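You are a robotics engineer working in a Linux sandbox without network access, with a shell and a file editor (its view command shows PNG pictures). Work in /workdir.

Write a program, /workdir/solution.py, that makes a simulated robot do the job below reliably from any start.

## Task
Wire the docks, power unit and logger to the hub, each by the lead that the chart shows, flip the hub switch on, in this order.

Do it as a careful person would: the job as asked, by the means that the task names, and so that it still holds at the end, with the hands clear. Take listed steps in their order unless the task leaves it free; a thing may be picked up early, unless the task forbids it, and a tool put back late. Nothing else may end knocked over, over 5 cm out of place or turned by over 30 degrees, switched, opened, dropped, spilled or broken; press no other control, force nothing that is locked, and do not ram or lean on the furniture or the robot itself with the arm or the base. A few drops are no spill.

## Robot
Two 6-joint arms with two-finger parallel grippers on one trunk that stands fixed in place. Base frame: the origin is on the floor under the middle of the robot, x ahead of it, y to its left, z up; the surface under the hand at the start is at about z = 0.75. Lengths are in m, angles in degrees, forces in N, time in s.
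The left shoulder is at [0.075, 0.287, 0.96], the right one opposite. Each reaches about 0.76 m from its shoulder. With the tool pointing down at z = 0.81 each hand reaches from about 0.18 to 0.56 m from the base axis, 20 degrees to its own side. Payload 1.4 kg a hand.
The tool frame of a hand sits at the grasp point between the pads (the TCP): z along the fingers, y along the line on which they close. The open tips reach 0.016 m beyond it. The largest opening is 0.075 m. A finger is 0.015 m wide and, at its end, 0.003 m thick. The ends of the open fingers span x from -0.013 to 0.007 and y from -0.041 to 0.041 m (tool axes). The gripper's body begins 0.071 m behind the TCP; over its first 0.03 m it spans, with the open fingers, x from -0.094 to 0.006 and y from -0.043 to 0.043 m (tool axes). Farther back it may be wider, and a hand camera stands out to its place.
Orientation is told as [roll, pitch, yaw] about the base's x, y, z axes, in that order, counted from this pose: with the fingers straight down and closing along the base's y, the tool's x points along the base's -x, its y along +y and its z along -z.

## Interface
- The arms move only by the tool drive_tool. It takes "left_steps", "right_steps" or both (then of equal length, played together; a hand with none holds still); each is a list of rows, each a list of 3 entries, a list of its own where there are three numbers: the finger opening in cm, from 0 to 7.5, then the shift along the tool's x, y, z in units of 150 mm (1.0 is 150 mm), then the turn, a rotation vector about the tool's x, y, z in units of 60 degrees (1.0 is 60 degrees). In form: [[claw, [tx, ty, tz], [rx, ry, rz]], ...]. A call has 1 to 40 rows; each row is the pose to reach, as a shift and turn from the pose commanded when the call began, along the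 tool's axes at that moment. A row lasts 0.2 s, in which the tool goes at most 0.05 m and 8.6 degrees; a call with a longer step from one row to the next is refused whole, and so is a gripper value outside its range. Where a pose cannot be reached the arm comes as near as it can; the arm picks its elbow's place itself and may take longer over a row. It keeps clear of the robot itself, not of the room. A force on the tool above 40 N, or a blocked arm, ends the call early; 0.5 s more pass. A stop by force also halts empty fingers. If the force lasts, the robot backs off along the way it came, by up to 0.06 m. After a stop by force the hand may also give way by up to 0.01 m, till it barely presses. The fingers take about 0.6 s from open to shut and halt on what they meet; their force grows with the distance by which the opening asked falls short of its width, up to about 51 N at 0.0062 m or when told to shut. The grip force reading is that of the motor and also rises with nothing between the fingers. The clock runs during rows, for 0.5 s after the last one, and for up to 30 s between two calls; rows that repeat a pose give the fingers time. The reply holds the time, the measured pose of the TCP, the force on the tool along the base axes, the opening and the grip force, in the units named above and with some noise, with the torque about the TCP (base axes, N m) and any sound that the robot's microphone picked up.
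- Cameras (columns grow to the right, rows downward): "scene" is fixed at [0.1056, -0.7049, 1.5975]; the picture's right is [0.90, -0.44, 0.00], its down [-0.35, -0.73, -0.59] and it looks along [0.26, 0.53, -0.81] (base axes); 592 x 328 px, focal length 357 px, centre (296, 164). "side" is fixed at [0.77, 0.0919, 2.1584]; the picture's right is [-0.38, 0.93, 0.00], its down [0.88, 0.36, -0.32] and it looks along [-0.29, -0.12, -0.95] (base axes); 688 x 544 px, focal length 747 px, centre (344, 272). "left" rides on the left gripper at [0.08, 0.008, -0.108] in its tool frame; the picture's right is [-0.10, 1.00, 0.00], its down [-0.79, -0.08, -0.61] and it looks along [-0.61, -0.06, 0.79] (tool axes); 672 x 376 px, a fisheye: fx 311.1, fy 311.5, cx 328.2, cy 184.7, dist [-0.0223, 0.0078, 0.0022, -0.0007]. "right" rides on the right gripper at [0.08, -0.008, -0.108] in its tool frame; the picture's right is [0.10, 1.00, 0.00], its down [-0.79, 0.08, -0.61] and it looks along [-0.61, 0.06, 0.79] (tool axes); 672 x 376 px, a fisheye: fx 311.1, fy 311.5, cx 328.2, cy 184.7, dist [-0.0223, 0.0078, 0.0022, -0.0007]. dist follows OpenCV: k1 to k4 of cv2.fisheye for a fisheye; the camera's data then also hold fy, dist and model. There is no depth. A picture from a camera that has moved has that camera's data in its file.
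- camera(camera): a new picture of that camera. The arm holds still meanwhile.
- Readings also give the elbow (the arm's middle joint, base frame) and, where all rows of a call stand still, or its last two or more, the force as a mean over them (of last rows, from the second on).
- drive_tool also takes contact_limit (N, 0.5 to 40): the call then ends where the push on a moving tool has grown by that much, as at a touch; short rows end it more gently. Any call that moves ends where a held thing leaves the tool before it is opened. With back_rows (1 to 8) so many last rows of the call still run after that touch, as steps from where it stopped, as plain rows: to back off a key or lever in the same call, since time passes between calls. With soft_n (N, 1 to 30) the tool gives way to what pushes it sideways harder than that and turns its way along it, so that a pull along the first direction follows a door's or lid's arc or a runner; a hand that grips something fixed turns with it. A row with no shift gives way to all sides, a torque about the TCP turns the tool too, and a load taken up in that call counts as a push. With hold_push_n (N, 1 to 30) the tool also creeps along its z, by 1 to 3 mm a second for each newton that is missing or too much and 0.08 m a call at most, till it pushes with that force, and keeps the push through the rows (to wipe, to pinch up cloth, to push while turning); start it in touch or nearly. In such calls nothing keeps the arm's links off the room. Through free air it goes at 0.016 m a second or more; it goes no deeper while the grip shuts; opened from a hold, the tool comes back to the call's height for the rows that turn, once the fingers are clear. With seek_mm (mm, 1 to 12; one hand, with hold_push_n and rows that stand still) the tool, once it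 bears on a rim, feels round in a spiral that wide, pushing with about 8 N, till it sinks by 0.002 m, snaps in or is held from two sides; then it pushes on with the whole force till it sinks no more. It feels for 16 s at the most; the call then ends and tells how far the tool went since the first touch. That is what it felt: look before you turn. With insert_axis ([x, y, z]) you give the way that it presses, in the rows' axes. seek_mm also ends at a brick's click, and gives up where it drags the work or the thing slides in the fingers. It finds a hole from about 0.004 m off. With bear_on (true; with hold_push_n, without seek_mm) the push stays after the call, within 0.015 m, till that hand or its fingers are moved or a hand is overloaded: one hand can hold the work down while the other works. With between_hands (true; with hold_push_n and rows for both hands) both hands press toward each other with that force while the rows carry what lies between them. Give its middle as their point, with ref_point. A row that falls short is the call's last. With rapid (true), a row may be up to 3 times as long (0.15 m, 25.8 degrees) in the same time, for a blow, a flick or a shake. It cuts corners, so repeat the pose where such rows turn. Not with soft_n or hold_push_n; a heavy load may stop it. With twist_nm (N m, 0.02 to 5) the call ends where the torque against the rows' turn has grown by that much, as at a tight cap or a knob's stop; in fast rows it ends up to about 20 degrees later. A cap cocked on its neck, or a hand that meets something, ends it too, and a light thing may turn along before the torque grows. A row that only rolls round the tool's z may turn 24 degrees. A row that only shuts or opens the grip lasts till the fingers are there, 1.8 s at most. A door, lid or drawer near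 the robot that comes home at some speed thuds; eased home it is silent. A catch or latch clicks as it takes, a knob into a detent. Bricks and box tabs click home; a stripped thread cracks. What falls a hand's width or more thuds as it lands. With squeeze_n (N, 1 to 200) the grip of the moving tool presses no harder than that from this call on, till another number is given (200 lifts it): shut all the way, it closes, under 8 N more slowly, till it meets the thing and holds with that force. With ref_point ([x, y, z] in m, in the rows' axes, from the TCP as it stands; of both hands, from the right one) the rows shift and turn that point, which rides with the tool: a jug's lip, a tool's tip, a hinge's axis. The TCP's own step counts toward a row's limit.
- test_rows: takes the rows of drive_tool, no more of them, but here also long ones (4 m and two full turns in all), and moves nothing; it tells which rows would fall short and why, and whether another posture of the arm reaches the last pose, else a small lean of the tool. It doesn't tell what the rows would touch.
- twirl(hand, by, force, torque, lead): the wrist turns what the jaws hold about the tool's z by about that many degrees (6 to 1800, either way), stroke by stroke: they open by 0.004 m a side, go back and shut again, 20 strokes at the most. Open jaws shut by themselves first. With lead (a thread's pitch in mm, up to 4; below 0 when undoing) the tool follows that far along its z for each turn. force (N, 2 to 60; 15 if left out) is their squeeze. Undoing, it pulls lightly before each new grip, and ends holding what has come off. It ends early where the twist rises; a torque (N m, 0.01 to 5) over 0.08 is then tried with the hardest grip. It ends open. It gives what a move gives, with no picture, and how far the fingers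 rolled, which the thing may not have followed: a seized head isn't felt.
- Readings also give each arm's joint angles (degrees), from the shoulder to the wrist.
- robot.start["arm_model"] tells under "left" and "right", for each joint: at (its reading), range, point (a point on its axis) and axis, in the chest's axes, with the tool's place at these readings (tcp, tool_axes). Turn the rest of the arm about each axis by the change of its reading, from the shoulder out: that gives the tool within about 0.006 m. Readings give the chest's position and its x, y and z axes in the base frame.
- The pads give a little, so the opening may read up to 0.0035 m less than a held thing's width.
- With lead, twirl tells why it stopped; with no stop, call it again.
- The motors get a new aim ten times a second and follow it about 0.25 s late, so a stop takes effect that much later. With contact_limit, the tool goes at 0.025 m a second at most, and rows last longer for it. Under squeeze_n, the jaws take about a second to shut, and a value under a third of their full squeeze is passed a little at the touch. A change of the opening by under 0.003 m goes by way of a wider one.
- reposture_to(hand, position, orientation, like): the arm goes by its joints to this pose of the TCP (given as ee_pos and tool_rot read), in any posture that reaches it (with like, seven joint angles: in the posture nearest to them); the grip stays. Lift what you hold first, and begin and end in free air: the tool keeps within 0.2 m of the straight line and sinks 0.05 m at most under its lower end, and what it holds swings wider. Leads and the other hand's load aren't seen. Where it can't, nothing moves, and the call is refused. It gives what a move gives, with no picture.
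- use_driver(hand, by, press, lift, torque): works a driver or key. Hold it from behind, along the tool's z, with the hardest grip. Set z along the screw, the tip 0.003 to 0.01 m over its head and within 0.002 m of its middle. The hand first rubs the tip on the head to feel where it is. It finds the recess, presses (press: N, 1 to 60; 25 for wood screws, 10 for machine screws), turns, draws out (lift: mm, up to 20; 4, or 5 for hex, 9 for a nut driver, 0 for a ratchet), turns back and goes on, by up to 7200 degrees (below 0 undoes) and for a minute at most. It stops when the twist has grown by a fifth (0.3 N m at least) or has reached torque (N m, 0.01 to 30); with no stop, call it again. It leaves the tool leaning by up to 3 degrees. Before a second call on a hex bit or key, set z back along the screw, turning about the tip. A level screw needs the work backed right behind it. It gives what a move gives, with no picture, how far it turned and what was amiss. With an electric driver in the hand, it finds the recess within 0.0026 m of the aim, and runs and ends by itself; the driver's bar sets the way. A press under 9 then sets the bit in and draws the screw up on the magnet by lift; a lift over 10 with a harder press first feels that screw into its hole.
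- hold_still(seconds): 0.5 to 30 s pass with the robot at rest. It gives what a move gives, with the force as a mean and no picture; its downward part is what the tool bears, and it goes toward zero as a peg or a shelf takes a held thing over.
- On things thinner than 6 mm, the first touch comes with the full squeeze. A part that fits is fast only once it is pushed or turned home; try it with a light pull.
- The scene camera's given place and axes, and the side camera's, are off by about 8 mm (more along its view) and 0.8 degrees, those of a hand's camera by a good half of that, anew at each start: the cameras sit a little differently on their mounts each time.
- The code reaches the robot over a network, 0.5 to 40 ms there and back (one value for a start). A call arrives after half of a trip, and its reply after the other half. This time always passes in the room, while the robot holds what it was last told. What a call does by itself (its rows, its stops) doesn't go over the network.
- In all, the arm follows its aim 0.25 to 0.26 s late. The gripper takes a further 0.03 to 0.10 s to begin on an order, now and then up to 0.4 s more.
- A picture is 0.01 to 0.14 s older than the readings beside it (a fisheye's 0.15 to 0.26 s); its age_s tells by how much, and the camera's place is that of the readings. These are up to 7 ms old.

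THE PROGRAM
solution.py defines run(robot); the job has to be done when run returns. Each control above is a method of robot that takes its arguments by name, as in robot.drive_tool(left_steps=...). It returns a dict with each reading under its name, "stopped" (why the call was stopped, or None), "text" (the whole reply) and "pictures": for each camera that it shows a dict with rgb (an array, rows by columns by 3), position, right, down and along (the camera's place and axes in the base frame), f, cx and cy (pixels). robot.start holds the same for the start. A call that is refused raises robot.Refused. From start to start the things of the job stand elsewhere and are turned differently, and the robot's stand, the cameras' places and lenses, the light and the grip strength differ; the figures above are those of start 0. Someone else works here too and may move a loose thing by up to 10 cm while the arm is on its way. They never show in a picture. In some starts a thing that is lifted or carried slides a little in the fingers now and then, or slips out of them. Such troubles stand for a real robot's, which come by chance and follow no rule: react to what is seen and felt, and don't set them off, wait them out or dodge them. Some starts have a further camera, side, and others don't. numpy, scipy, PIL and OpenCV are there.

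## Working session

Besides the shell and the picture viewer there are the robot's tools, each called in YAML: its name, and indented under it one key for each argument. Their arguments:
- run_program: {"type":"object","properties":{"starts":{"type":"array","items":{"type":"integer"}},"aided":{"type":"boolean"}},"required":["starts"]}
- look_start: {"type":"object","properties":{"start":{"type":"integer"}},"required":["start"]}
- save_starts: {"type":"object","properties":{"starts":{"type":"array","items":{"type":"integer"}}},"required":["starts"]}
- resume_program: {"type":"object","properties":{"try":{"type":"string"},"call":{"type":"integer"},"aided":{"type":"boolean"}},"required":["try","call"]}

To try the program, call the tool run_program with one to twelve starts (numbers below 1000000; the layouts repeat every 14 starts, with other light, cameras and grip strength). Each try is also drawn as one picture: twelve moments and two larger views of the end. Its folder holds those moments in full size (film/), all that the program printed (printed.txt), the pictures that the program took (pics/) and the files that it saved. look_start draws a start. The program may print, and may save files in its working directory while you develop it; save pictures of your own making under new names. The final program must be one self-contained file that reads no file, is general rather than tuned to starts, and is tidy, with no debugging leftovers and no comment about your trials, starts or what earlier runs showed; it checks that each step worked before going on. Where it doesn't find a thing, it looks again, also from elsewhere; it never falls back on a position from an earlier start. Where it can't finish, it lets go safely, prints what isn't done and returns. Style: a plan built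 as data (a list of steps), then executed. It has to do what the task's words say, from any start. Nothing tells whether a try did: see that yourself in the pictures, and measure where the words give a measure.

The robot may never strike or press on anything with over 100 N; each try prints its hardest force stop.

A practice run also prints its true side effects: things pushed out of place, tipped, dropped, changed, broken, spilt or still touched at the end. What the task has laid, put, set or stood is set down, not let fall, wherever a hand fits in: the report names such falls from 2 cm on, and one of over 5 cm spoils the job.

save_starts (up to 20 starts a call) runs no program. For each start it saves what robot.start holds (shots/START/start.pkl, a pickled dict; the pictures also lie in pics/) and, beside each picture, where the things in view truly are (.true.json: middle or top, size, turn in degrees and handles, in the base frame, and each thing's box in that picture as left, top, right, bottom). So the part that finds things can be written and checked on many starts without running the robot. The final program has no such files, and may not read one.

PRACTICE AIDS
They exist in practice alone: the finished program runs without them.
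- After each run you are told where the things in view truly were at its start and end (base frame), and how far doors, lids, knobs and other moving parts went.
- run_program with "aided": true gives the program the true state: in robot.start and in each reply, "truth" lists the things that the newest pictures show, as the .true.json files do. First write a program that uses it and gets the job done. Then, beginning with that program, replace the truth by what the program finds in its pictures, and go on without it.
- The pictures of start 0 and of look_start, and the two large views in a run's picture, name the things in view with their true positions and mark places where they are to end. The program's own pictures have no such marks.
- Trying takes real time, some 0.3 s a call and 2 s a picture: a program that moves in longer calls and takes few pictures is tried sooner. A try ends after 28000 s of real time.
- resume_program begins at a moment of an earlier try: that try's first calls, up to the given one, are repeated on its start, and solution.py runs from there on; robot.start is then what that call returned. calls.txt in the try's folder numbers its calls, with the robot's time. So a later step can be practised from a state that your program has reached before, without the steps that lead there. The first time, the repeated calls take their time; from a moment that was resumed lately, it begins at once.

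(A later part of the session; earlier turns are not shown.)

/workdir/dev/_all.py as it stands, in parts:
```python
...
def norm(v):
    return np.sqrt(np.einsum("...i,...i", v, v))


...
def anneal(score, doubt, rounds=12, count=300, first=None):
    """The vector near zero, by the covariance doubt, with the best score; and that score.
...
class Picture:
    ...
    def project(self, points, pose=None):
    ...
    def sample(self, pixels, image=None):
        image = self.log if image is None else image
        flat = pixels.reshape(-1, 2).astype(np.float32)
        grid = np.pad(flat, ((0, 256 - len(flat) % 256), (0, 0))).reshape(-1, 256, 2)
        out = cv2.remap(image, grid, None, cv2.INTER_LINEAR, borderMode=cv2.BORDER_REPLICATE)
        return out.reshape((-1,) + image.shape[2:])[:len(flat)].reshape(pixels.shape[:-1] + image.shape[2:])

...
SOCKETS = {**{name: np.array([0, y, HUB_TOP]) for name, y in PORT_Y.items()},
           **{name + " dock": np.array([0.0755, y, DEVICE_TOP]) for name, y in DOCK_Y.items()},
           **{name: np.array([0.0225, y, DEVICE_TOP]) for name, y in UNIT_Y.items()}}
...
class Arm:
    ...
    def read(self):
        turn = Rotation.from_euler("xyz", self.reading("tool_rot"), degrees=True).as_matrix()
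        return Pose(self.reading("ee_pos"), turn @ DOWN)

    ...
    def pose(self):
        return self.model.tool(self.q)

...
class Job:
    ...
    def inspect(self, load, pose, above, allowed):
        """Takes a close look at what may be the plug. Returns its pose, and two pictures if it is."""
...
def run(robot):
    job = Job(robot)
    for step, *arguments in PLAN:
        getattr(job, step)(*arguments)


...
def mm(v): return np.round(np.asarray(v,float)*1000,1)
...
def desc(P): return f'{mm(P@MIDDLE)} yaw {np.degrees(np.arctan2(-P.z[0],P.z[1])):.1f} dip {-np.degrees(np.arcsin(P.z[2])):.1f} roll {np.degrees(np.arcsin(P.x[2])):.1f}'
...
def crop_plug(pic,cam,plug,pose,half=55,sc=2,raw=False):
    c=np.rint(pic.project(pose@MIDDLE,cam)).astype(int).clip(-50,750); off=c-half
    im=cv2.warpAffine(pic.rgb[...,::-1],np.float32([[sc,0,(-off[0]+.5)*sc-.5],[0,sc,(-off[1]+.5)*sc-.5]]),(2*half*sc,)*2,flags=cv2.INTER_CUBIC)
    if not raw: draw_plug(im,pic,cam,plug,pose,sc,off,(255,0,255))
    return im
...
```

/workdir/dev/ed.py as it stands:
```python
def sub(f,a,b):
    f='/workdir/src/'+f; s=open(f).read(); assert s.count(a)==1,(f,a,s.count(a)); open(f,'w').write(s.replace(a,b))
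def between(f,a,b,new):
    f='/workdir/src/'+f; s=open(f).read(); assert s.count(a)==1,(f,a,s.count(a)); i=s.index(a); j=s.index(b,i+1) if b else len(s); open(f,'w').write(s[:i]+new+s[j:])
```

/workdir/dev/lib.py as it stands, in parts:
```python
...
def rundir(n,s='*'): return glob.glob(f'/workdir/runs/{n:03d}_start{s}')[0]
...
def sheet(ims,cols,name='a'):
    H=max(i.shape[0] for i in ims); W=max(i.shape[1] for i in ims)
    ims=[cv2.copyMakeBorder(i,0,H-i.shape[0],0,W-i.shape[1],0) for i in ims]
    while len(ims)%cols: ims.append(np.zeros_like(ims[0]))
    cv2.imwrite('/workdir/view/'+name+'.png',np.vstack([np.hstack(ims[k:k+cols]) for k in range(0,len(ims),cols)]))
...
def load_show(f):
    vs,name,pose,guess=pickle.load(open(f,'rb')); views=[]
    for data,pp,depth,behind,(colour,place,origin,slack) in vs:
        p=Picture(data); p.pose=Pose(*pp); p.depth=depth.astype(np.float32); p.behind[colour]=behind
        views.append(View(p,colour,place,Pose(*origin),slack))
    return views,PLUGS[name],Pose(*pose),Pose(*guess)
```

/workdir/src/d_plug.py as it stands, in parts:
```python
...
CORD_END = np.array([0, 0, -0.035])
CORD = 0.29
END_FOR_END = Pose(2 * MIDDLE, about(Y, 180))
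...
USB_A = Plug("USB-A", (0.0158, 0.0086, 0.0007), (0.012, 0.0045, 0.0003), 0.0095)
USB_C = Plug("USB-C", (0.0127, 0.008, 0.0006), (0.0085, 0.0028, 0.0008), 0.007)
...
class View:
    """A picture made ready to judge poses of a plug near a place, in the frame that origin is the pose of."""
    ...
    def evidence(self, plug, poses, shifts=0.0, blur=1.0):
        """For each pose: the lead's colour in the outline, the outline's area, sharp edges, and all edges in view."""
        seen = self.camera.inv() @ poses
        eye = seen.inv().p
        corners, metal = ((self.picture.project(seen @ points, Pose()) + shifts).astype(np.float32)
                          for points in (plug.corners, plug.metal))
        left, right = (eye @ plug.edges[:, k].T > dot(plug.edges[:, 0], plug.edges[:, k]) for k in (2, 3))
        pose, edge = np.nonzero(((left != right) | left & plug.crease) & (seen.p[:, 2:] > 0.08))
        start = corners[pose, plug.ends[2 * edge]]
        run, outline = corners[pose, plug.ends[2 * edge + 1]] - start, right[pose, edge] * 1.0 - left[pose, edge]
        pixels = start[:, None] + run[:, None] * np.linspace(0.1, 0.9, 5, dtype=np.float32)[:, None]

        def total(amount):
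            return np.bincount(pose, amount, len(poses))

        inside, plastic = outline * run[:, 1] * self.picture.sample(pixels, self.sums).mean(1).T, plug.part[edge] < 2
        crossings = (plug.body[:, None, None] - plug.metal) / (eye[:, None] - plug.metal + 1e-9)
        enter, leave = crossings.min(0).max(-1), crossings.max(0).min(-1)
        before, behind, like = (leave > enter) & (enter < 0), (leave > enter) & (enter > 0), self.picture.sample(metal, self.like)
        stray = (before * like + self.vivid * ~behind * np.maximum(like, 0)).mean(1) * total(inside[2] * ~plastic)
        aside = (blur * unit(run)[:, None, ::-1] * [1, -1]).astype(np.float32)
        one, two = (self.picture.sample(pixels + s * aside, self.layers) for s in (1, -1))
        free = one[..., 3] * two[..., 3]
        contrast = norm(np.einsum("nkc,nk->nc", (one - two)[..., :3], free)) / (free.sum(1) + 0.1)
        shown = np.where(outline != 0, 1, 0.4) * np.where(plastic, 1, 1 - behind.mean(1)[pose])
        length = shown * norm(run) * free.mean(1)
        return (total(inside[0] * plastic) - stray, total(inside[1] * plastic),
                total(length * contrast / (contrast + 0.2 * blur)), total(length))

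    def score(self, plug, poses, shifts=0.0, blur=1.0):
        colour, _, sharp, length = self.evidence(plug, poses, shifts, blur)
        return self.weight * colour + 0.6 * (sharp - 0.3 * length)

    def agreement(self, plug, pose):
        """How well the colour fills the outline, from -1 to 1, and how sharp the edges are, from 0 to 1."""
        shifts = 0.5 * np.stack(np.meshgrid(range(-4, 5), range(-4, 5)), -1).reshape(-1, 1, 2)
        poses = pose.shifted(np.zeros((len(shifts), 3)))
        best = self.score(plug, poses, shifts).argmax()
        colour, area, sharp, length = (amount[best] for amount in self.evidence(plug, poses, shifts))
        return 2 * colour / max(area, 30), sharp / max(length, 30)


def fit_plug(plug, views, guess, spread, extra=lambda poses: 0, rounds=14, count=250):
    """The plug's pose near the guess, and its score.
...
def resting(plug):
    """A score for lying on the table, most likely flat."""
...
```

```bash
cd /workdir/dev && cat > p1.py <<'EOF'
from ed import *
sub('d_plug.py','''        """For each pose: the lead's colour in the outline, the outline's area, sharp edges, and all edges in view."""''',
'''        """For each pose: colour in the outline, its area in view, colour on the metal, sharp edges and all edges in view."""''')
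sub('d_plug.py','''        return (total(inside[0] * plastic) - stray, total(inside[1] * plastic),
''','''        return (total(inside[0] * plastic), total(inside[1] * plastic), stray,
''')
sub('d_plug.py','''        colour, _, sharp, length = self.evidence(plug, poses, shifts, blur)
        return self.weight * colour + 0.6''','''        colour, _, stray, sharp, length = self.evidence(plug, poses, shifts, blur)
        return self.weight * (colour - stray) + 0.6''')
sub('d_plug.py','''        colour, area, sharp, length = (amount''','''        colour, area, _, sharp, length = (amount''')
s=open('/workdir/src/d_plug.py').read()
s=s.rstrip('\n')+'''


def slack_lead(start, out, end, into):
    """Points along a lead that leaves its two ends in these directions."""
    t, reach = np.linspace(0, 1, 30)[:, None], np.linspace(0.02, 0.25, 24)[:, None, None]
    curves = ((1 - t) ** 3 * start + 3 * t * (1 - t) ** 2 * (start + reach * out)
              + 3 * t * t * (1 - t) * (end + reach * into) + t ** 3 * end)
    curves[..., 2] = np.maximum(curves[..., 2], 0.002)
    return curves[np.abs(norm(np.diff(curves, axis=1)).sum(1) - CORD).argmin()]


def trace_lead(curve, colour, pictures):
    """Bends the curve onto the lead in these pictures."""
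    t = np.linspace(0, np.pi, len(curve))[:, None]
    bumps, maps = np.sin(t * [1, 2, 3]) * np.sin(t) ** 0.7, []
    for picture in pictures:
        view = View(picture, colour, curve.mean(0))
        away = cv2.distanceTransform((view.like < 0.01).astype(np.uint8), cv2.DIST_L2, 3)
        maps.append(np.where(view.like == 0, np.minimum(away, 4), away))

    def score(v, progress):
        curves = curve + bumps @ v.reshape(-1, 3, 3)
        seen = sum(np.exp(-picture.sample(picture.project(curves), away) / (12 - 8 * progress)).sum(-1)
                   for picture, away in zip(pictures, maps))
        stretch = norm(np.diff(curves, axis=1)).sum(1) - CORD
        return seen - (stretch / 0.015) ** 2 + 200 * np.minimum(curves[..., 2], 0).sum(-1)

    bends = anneal(score, np.diag(np.repeat([0.035, 0.02, 0.012], 3) ** 2), 14, 300, 2000)[0]
    return curve + bumps @ bends.reshape(3, 3)

'''
open('/workdir/src/d_plug.py','w').write(s)
EOF
python3 p1.py; cat > y4.py <<'EOF'
from lib import *
ims=[]
for s in (0,3,5):
    d=rundir(24,s); lines=open(d+'/notes.txt').read().split('\n')
    step={}
    cur=None
    for l in lines:
        if '=====' in l: cur=l.split('===== ')[1]
        if 'inspect' in l: step[int(l[1:].split()[0])]=cur
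    for f in sorted(glob.glob(d+'/show/*inspect.pkl')):
        n=int(os.path.basename(f)[:4]); views,plug,pose,_=load_show(f); colour=views[0].args[0]
        ag=np.array([v.agreement(plug,pose) for v in views])
        print(s,n,step[n][10:],plug.name,desc(pose),ag.round(2).tolist())
        if 'dock' in step[n] and ag[:,0].min()>0.3 and len(views)==2:
            a=SOCKETS['2' if colour=='yellow' else '3']+0.035*Z
            c0=slack_lead(a,Z,pose@CORD_END,-pose.z); t=time.time(); c=trace_lead(c0,colour,[v.picture for v in views]); print('   trace',time.time()-t,mm(norm(c-c0).max()),mm(c[:,2].max()))
            for v in views:
                im=v.picture.rgb[...,::-1].copy()
                for cc,col in((c0,(255,255,0)),(c,(255,0,255))):
                    for p in v.picture.project(cc): cv2.circle(im,tuple(np.rint(p).astype(int).tolist()),1,col,-1)
                ims.append(im[:300,100:572])
sheet(ims[:12],4)
EOF
python3 y4.py | cut -c1-170
```

```text
0 45 yellow USB-A 2 USB-A [-182.8  -95.4    5.3] yaw 2.0 dip -1.3 roll -2.5 [[0.74, 0.57], [0.9, 0.61]]
0 86 yellow USB-C yellow dock USB-C [-113.3 -147.4   12.1] yaw 93.8 dip 13.9 roll -75.5 [[0.84, 0.62], [0.69, 0.6]]
   trace 0.0713951587677002 50.9 88.9
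0 164 yellow USB-C yellow dock USB-C [-177.8   68.8   11.6] yaw 158.1 dip 1.4 roll -43.3 [[0.81, 0.65], [0.9, 0.71]]
   trace 0.07726430892944336 82.0 81.5
0 179 yellow USB-C yellow dock USB-C [-177.2   81.3   10.8] yaw 148.5 dip -7.8 roll 47.3 [[0.85, 0.64], [0.46, 0.67]]
   trace 0.1005702018737793 79.8 82.2
0 196 green USB-A 3 USB-A [-233.7  102.3    9.1] yaw 163.9 dip -3.8 roll 28.9 [[0.67, 0.57], [0.86, 0.62]]
0 212 green USB-A 3 USB-C [-206.8  243.7    4.1] yaw 175.8 dip -0.3 roll -2.0 [[-0.33, 0.43]]
0 214 green USB-A 3 USB-C [-206.6  267.5    6.4] yaw 158.6 dip -6.9 roll -56.0 [[-0.36, 0.41], [-0.09, 0.51]]
0 216 green USB-A 3 USB-A [-224.1   99.2    5.8] yaw 172.5 dip -1.6 roll 2.2 [[0.38, 0.64], [0.8, 0.61]]
0 268 green USB-C green dock USB-C [-10.7 197.4   4.3] yaw 59.5 dip -1.3 roll 0.1 [[0.17, 0.43]]
0 270 green USB-C green dock USB-C [-11.6 198.8   4.6] yaw 55.3 dip 0.8 roll -0.5 [[0.17, 0.4], [0.69, 0.55]]
0 313 green USB-C green dock USB-A [-62.7   3.1  58. ] yaw 72.1 dip 53.1 roll -36.2 [[0.79, 0.51]]
0 315 green USB-C green dock USB-C [-76.4   3.8  12.8] yaw 76.6 dip 33.7 roll 2.8 [[0.5, 0.42], [0.2, 0.32]]
0 317 green USB-C green dock USB-A [-54.8   1.2   9. ] yaw -91.3 dip -10.2 roll -3.9 [[0.8, 0.48], [0.84, 0.49]]
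   trace 0.07434368133544922 31.0 132.6
0 320 green USB-C green dock USB-C [-55.8   2.2  11.5] yaw -106.8 dip 27.4 roll -10.3 [[0.85, 0.48], [0.46, 0.62]]
   trace 0.09894466400146484 37.2 136.7
0 322 green USB-C green dock USB-C [-55.8   1.8  12.4] yaw -105.4 dip 27.0 roll -8.0 [[0.86, 0.48], [0.44, 0.61]]
   trace 0.0940101146697998 63.6 152.8
0 324 green USB-C green dock USB-A [-56.    1.5  12.7] yaw -107.0 dip 29.1 roll 1.0 [[0.81, 0.43], [0.4, 0.61]]
   trace 0.08720850944519043 99.6 110.6
0 328 green USB-C green dock USB-C [-64.    3.3  38.7] yaw -93.7 dip -8.4 roll -74.7 [[0.77, 0.51]]
0 330 green USB-C green dock USB-C [-56.    0.2   9.2] yaw -88.1 dip 18.0 roll -38.3 [[0.74, 0.49], [0.66, 0.51]]
   trace 0.07098603248596191 85.9 142.6
0 332 green USB-C green dock USB-C [-56.1  -1.5   9.6] yaw -91.0 dip 10.7 roll -21.1 [[0.86, 0.53]]
0 334 green USB-C green dock USB-A [-61.4   1.4  14.6] yaw -92.9 dip 17.2 roll -58.9 [[0.8, 0.44]]
0 336 green USB-C green dock USB-C [-61.8   1.5  17.1] yaw -94.6 dip 17.6 roll -39.8 [[0.86, 0.42], [0.38, 0.43]]
   trace 0.07445001602172852 18.3 136.9
0 338 green USB-C green dock USB-C [-67.9   1.7  19.9] yaw -86.6 dip -5.1 roll 46.0 [[0.64, 0.41], [0.41, 0.52]]
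   trace 0.06824207305908203 34.0 132.9
0 355 green USB-C green dock USB-C [-61.2 -15.1 103.4] yaw -90.9 dip 46.3 roll -42.8 [[0.52, 0.47]]
0 357 green USB-C green dock USB-A [-54.3  -7.3   9.3] yaw -99.7 dip 6.9 roll 26.3 [[0.85, 0.45], [0.0, 0.0]]
0 359 green USB-C green dock USB-C [-54.8  -9.5  10.1] yaw -90.9 dip 18.0 roll 30.4 [[0.88, 0.42]]
0 361 green USB-C green dock USB-A [-56.8 -10.4  13.3] yaw -127.0 dip 40.3 roll -0.0 [[0.71, 0.42], [0.73, 0.5]]
   trace 0.06383609771728516 40.1 151.4
0 365 green USB-C green dock USB-A [-68.1  -4.1  75. ] yaw 91.0 dip 59.1 roll -29.3 [[0.76, 0.46]]
0 367 green USB-C green dock USB-A [-56.6  -5.5  11.8] yaw -81.6 dip 36.5 roll -0.3 [[0.76, 0.37], [1.97, 0.41]]
   trace 0.07107734680175781 70.1 154.0
0 369 green USB-C green dock USB-C [-55.4  -9.2  10.8] yaw -92.2 dip 28.7 roll 4.8 [[0.9, 0.48], [0.13, 0.55]]
0 371 green USB-C green dock USB-A [-56.4   8.4  18.3] yaw -36.6 dip -5.1 roll 22.5 [[30.75, 0.3], [0.23, 0.46]]
0 373 green USB-C green dock USB-A [-76.2   4.8  17. ] yaw 44.1 dip 0.0 roll -22.1 [[0.08, 0.45], [0.28, 0.37]]
0 377 green USB-C green dock USB-C [-76.2 -10.   33.1] yaw -95.8 dip 18.9 roll -0.7 [[0.58, 0.51]]
0 379 green USB-C green dock USB-A [-70.1  -9.9  22.5] yaw -95.0 dip 14.9 roll 10.4 [[0.5, 0.47], [-0.26, 0.52]]
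0 381 green USB-C green dock USB-A [-59.6  -8.5  15.9] yaw 71.1 dip -36.7 roll -44.7 [[0.8, 0.41]]
0 383 green USB-C green dock USB-A [-60.5  -6.9  14.1] yaw 76.9 dip -26.2 roll -47.9 [[0.79, 0.42], [-0.05, 0.47]]
0 385 green USB-C green dock USB-A [-58.6  -8.3  16.5] yaw 67.1 dip -39.7 roll -38.3 [[0.81, 0.43]]
0 389 green USB-C green dock USB-A [-84.2  24.  105. ] yaw -0.0 dip -22.0 roll 0.0 [[0.0, 0.0]]
0 391 green USB-C green dock USB-A [-51.3  -9.7  21.2] yaw -95.8 dip 2.7 roll 38.0 [[0.8, 0.41]]
0 393 green USB-C green dock USB-A [-54.5  -8.2  21.8] yaw 78.8 dip -13.5 roll -56.1 [[0.78, 0.42]]
0 395 green USB-C green dock USB-C [-55.8  -6.5  19.5] yaw 78.2 dip 0.2 roll -31.1 [[0.88, 0.48], [0.07, 0.52]]
0 400 green USB-C green dock USB-A [-57.8  -9.2  13.6] yaw -97.5 dip 29.6 roll -11.8 [[0.63, 0.5], [0.72, 0.44]]
   trace 0.07625532150268555 99.7 94.2
0 402 green USB-C green dock USB-C [-56.1 -11.   11.5] yaw -94.7 dip 29.2 roll 14.0 [[0.7, 0.52], [0.81, 0.51]]
   trace 0.07551455497741699 80.2 112.9
0 404 green USB-C green dock USB-C [-56.5 -11.3  11.6] yaw -95.5 dip 27.9 roll 19.2 [[0.6, 0.53], [0.82, 0.48]]
   trace 0.08103704452514648 80.8 108.3
0 418 green USB-C green dock USB-C [-56.7 -10.1  13.7] yaw -98.6 dip 19.9 roll 7.5 [[1.35, 0.56], [0.83, 0.53]]
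   trace 0.08518505096435547 62.5 121.8
0 420 green USB-C green dock USB-A [-55.6  -9.   12.1] yaw -98.3 dip 19.7 roll -12.5 [[1.06, 0.54], [0.83, 0.5]]
   trace 0.08607649803161621 115.4 87.2
0 422 green USB-C green dock USB-C [-53.8  -9.1  13.2] yaw -104.8 dip 10.4 roll -26.4 [[0.84, 0.44]]
3 45 yellow USB-A 2 USB-A [-251.2  -18.6    9.1] yaw 2.0 dip -6.4 roll 10.0 [[0.91, 0.65]]
3 47 yellow USB-A 2 USB-A [-251.8  -19.3    8.7] yaw 2.9 dip -2.5 roll -31.0 [[0.91, 0.61], [0.9, 0.62]]
3 102 yellow USB-C yellow dock USB-C [-176.  -136.7    5.6] yaw 158.8 dip 2.3 roll 1.3 [[0.78, 0.61], [0.85, 0.64]]
   trace 0.07254505157470703 87.0 78.3
3 150 green USB-A 3 USB-A [-149.1  120.     5.2] yaw -164.2 dip 1.3 roll 1.0 [[0.51, 0.5], [0.65, 0.6]]
3 203 green USB-A 3 USB-C [-40.   73.6  60.4] yaw -64.3 dip -11.3 roll 0.1 [[50.86, 0.34]]
3 205 green USB-A 3 USB-C [-36.   86.6  12.2] yaw -41.7 dip -21.8 roll -3.7 [[0.77, 0.41]]
3 207 green USB-A 3 USB-C [-33.9  85.9  12.2] yaw -39.6 dip -16.6 roll -4.2 [[-0.16, 0.43]]
3 209 green USB-A 3 USB-A [-168.2   74.6   12.3] yaw -31.8 dip 3.7 roll 53.2 [[0.64, 0.54], [0.66, 0.6]]
3 225 green USB-A 3 USB-C [-166.3   74.8    8.2] yaw -27.9 dip 2.7 roll 2.2 [[0.51, 0.6], [0.65, 0.51]]
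3 229 green USB-A 3 USB-A [-167.3   72.5   14. ] yaw -26.1 dip -25.9 roll 50.4 [[0.22, 0.52], [0.58, 0.49]]
3 252 green USB-C green dock USB-A [-27.4  23.2 115. ] yaw 0.3 dip -6.5 roll -22.5 [[0.0, 0.0]]
3 254 green USB-C green dock USB-A [-50.2   1.  106. ] yaw 152.2 dip -23.7 roll 7.1 [[0.0, 0.0]]
3 258 green USB-C green dock USB-C [-109.8   10.4   10. ] yaw 6.3 dip -4.0 roll -10.0 [[0.43, 0.55], [0.45, 0.57]]
   trace 0.06981801986694336 82.3 134.3
3 424 green USB-C green dock USB-A [ -92.6 -117.7    8. ] yaw -115.4 dip 2.2 roll 28.4 [[0.46, 0.54], [0.66, 0.6]]
   trace 0.0723719596862793 47.9 119.6
3 426 green USB-C green dock USB-A [ -94.2 -117.3    4.9] yaw -115.0 dip 1.1 roll 29.6 [[0.47, 0.55], [0.66, 0.55]]
   trace 0.06673741340637207 50.9 95.8
3 431 green USB-C green dock USB-A [ -92.2 -117.7   11. ] yaw -115.4 dip -0.2 roll 31.2 [[0.44, 0.6], [0.63, 0.56]]
   trace 0.06545591354370117 50.0 109.1
3 433 green USB-C green dock USB-A [ -93.2 -118.6    9.2] yaw -115.6 dip 6.8 roll -14.8 [[0.42, 0.55], [0.73, 0.48]]
   trace 0.05849313735961914 40.6 117.8
3 437 green USB-C green dock USB-C [-24.5 163.9  14.2] yaw -25.4 dip 29.0 roll -44.4 [[0.31, 0.62], [0.45, 0.59]]
   trace 0.0642855167388916 94.8 106.7
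3 453 green USB-C green dock USB-A [ -92.  -117.7    6.6] yaw -113.3 dip -2.7 roll -18.4 [[0.4, 0.55], [0.74, 0.58]]
   trace 0.06330728530883789 40.3 112.3
3 455 green USB-C green dock USB-C [-30.8 172.3   5. ] yaw -19.7 dip 1.0 roll -1.5 [[0.06, 0.59], [0.72, 0.54]]
5 45 yellow USB-A 2 USB-A [-191.3  -44.9    5.6] yaw -8.9 dip -0.9 roll -2.1 [[0.84, 0.63], [0.82, 0.61]]
5 86 yellow USB-C yellow dock USB-A [15.2  9.2 73.2] yaw 13.0 dip -30.9 roll -29.2 [[0.06, 0.5]]
5 88 yellow USB-C yellow dock USB-C [13.2 10.9 79.4] yaw 75.6 dip 19.7 roll -43.3 [[0.26, 0.51], [-0.93, 0.45]]
5 90 yellow USB-C yellow dock USB-A [16.8 14.2 40.9] yaw 92.8 dip -28.3 roll -53.8 [[-0.18, 0.5], [0.22, 0.47]]
5 94 yellow USB-C yellow dock USB-C [   5.7 -194.8    8.5] yaw 141.2 dip 3.2 roll 20.5 [[0.57, 0.57], [0.84, 0.59]]
   trace 0.0746307373046875 31.0 96.3
5 100 green USB-A 3 USB-A [-169.1   88.     5. ] yaw -177.3 dip -1.1 roll 1.4 [[0.73, 0.59], [0.77, 0.62]]
5 131 green USB-C green dock USB-C [-100.5   68.8    4. ] yaw -165.0 dip -0.4 roll -0.3 [[-0.26, 0.49]]
5 133 green USB-C green dock USB-C [-98.7  87.5  32.6] yaw 11.6 dip 20.3 roll 27.1 [[-0.47, 0.45], [-0.07, 0.52]]
5 135 green USB-C green dock USB-C [-102.8   93.7   32.1] yaw 15.5 dip 14.9 roll 28.8 [[-0.52, 0.47], [0.04, 0.52]]
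5 149 green USB-C green dock USB-C [-134.8  178.7   16.4] yaw 9.7 dip -3.3 roll -20.3 [[-0.0, 0.51], [0.67, 0.58]]
5 162 green USB-C green dock USB-C [-127.   181.6   16.2] yaw 7.4 dip -12.0 roll -39.2 [[0.13, 0.52], [0.67, 0.55]]
5 175 green USB-C green dock USB-C [-127.1  180.    13.9] yaw 0.5 dip -9.0 roll -22.3 [[0.01, 0.47], [0.65, 0.58]]
```

View /workdir/view/a.png

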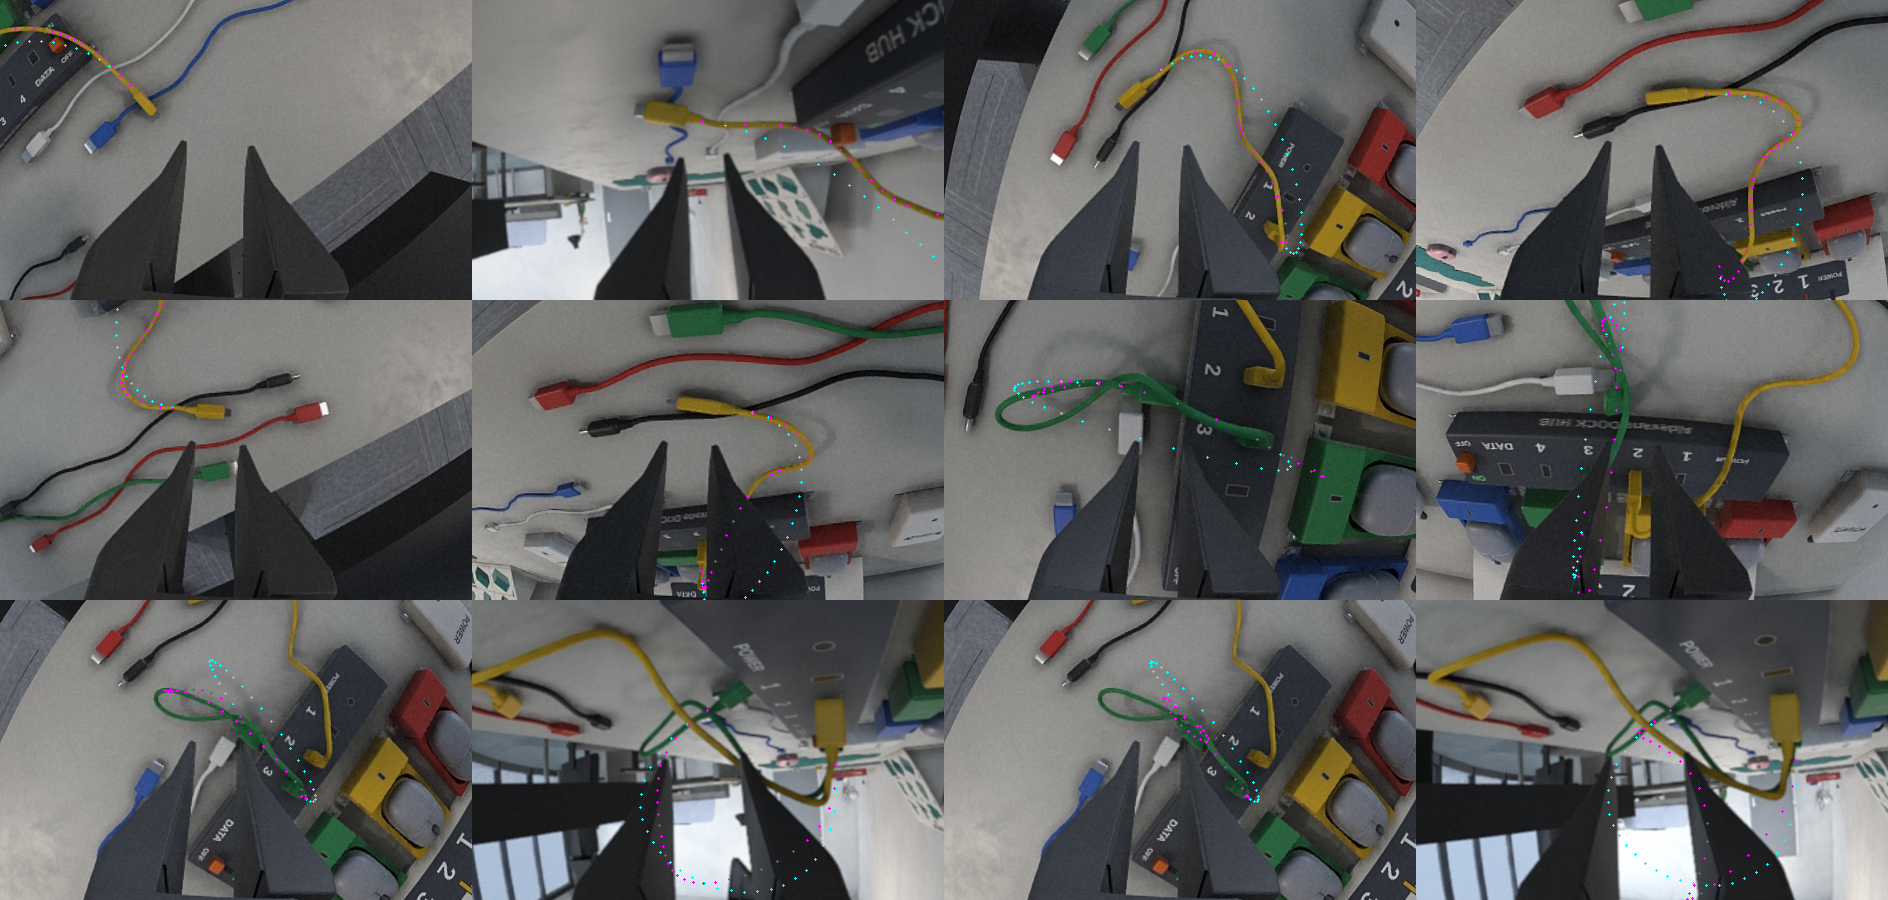

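```bash
cd /workdir/dev && cat > p2.py <<'EOF'
from ed import *
sub('d_plug.py','''        inside, plastic = outline * run[:, 1] * self.picture.sample(pixels, self.sums).mean(1).T, plug.part[edge] < 2
''','''        middles = np.where([True, False], corners.mean(1)[pose, None], pixels)
        across = self.picture.sample(pixels, self.sums) - self.picture.sample(middles, self.sums)
        inside, plastic = outline * run[:, 1] * across.mean(1).T, plug.part[edge] < 2
''')
EOF
python3 p2.py; cat > y5.py <<'EOF'
from lib import *
ims=[]
for s,ns in ((0,(45,86,164,179,196,214,216,270)),(3,(47,102,150,209,229,258,424,437,455)),(5,(45,88,94,100,135,149,162,175))):
    for n in ns:
        f=glob.glob(rundir(24,s)+f'/show/{n:04d}*inspect.pkl')[0]; views,plug,pose,g=load_show(f)
        fits=[(*fit_plug(p,views,st,[0.002,0.002,0.002,8,8,20],resting(p),12,150),p) for p in (USB_A,USB_C) for st in (pose,pose,pose@END_FOR_END)]
        pose,_,plug=max(fits,key=lambda f:f[1])
        ag=np.array([v.agreement(plug,pose) for v in views])
        print(s,n,plug.name,desc(pose),[round(f[1]) for f in fits],ag.round(2).tolist())
        im=np.hstack([crop_plug(v.picture,v.camera,plug,pose,half=40) for v in views]); cv2.putText(im,f'{s} {n}',(2,12),0,0.45,(255,255,255),1); ims.append(im)
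sheet(ims,5)
EOF
python3 y5.py | cut -c1-170
```

```text
0 45 USB-A [-182.8  -95.5    5.6] yaw 0.1 dip 1.8 roll -2.1 [240, 241, 159, 219, 221, 162] [[0.77, 0.58], [0.87, 0.61]]
0 86 USB-C [-113.4 -146.6   11.6] yaw 93.9 dip 13.7 roll -71.0 [144, 145, 95, 181, 181, 121] [[0.73, 0.62], [0.77, 0.61]]
0 164 USB-C [-178.    67.7   10.3] yaw 157.6 dip 0.8 roll -44.3 [192, 192, 148, 198, 197, 147] [[0.82, 0.66], [0.91, 0.71]]
0 179 USB-C [-177.1   81.2   11.3] yaw 148.6 dip -7.8 roll 41.8 [143, 143, 136, 180, 180, 144] [[0.83, 0.63], [0.44, 0.67]]
0 196 USB-A [-233.7  102.3    9.3] yaw 164.3 dip -3.2 roll 31.1 [229, 229, 154, 202, 202, 139] [[0.69, 0.58], [0.86, 0.62]]
0 214 USB-C [-206.4  270.3    6.6] yaw 155.6 dip -7.4 roll -56.7 [-26, -17, -47, 1, 3, -12] [[-0.36, 0.45], [-0.08, 0.5]]
0 216 USB-A [-224.6   99.7    5.2] yaw 172.6 dip -1.3 roll 1.7 [220, 221, 140, 186, 186, 120] [[0.39, 0.63], [0.81, 0.61]]
0 270 USB-C [-12.  198.2   4.4] yaw 55.3 dip 0.4 roll -0.6 [104, 104, 37, 137, 135, 74] [[0.17, 0.4], [0.71, 0.54]]
3 47 USB-A [-251.7  -19.1    7.8] yaw 3.7 dip -1.6 roll -31.3 [325, 325, 206, 300, 298, 209] [[0.92, 0.6], [0.82, 0.63]]
3 102 USB-C [-176.4 -136.3    5.7] yaw 159.6 dip 2.6 roll 0.7 [201, 201, 135, 229, 228, 162] [[0.79, 0.62], [0.85, 0.65]]
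3 150 USB-A [-149.1  119.9    5. ] yaw -164.4 dip 1.4 roll 0.7 [185, 185, 120, 170, 172, 119] [[0.48, 0.51], [0.65, 0.6]]
3 209 USB-A [-167.5   73.    12.9] yaw -32.1 dip 3.7 roll 53.3 [146, 145, 99, 136, 135, 95] [[0.64, 0.54], [0.73, 0.64]]
3 229 USB-A [-166.5   74.1   13.9] yaw -27.7 dip -10.8 roll 57.9 [134, 131, 85, 127, 125, 93] [[0.33, 0.54], [0.59, 0.55]]
3 258 USB-C [-109.4   11.4   10.5] yaw 6.7 dip -3.2 roll -20.3 [132, 132, 73, 139, 139, 89] [[0.36, 0.55], [0.43, 0.57]]
3 424 USB-A [ -92.9 -118.1    7.8] yaw -116.1 dip 2.2 roll 28.9 [146, 146, 84, 133, 133, 84] [[0.47, 0.54], [0.69, 0.6]]
3 437 USB-C [-23.7 164.2  14.1] yaw -20.8 dip 27.6 roll -51.6 [111, 109, 69, 132, 132, 77] [[0.29, 0.6], [0.49, 0.59]]
3 455 USB-C [-30.3 172.9   4.8] yaw -20.2 dip 0.9 roll -0.6 [121, 121, 97, 132, 132, 90] [[0.02, 0.59], [0.74, 0.55]]
5 45 USB-A [-191.2  -44.9    5.6] yaw -8.3 dip -0.7 roll -2.2 [242, 239, 168, 223, 223, 168] [[0.87, 0.62], [0.83, 0.61]]
5 88 USB-C [13.2 10.8 79.5] yaw 76.1 dip 21.1 roll -42.5 [18, 21, -13, 24, 24, -8] [[0.1, 0.54], [-0.91, 0.44]]
5 94 USB-C [   5.2 -194.     8.7] yaw 141.5 dip 3.4 roll 20.1 [171, 173, 117, 186, 185, 124] [[0.52, 0.58], [0.83, 0.59]]
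5 100 USB-A [-169.3   87.9    5.3] yaw -177.4 dip -1.4 roll 1.3 [222, 222, 150, 204, 204, 143] [[0.74, 0.59], [0.77, 0.61]]
5 135 USB-C [-103.4   94.4   31.5] yaw 14.1 dip 13.6 roll 28.9 [-46, -42, -72, -12, -14, -36] [[-0.51, 0.47], [0.01, 0.51]]
5 149 USB-C [-135.4  178.    15.2] yaw 9.5 dip -3.3 roll -19.1 [121, 123, 78, 133, 133, 83] [[0.01, 0.5], [0.68, 0.59]]
5 162 USB-C [-126.8  181.8   16.8] yaw 7.5 dip -12.2 roll -41.2 [103, 103, 73, 111, 110, 80] [[0.12, 0.52], [0.68, 0.56]]
5 175 USB-C [-126.8  180.4   13.8] yaw 0.8 dip -9.6 roll -22.6 [101, 103, 69, 118, 118, 71] [[0.01, 0.48], [0.66, 0.58]]
```

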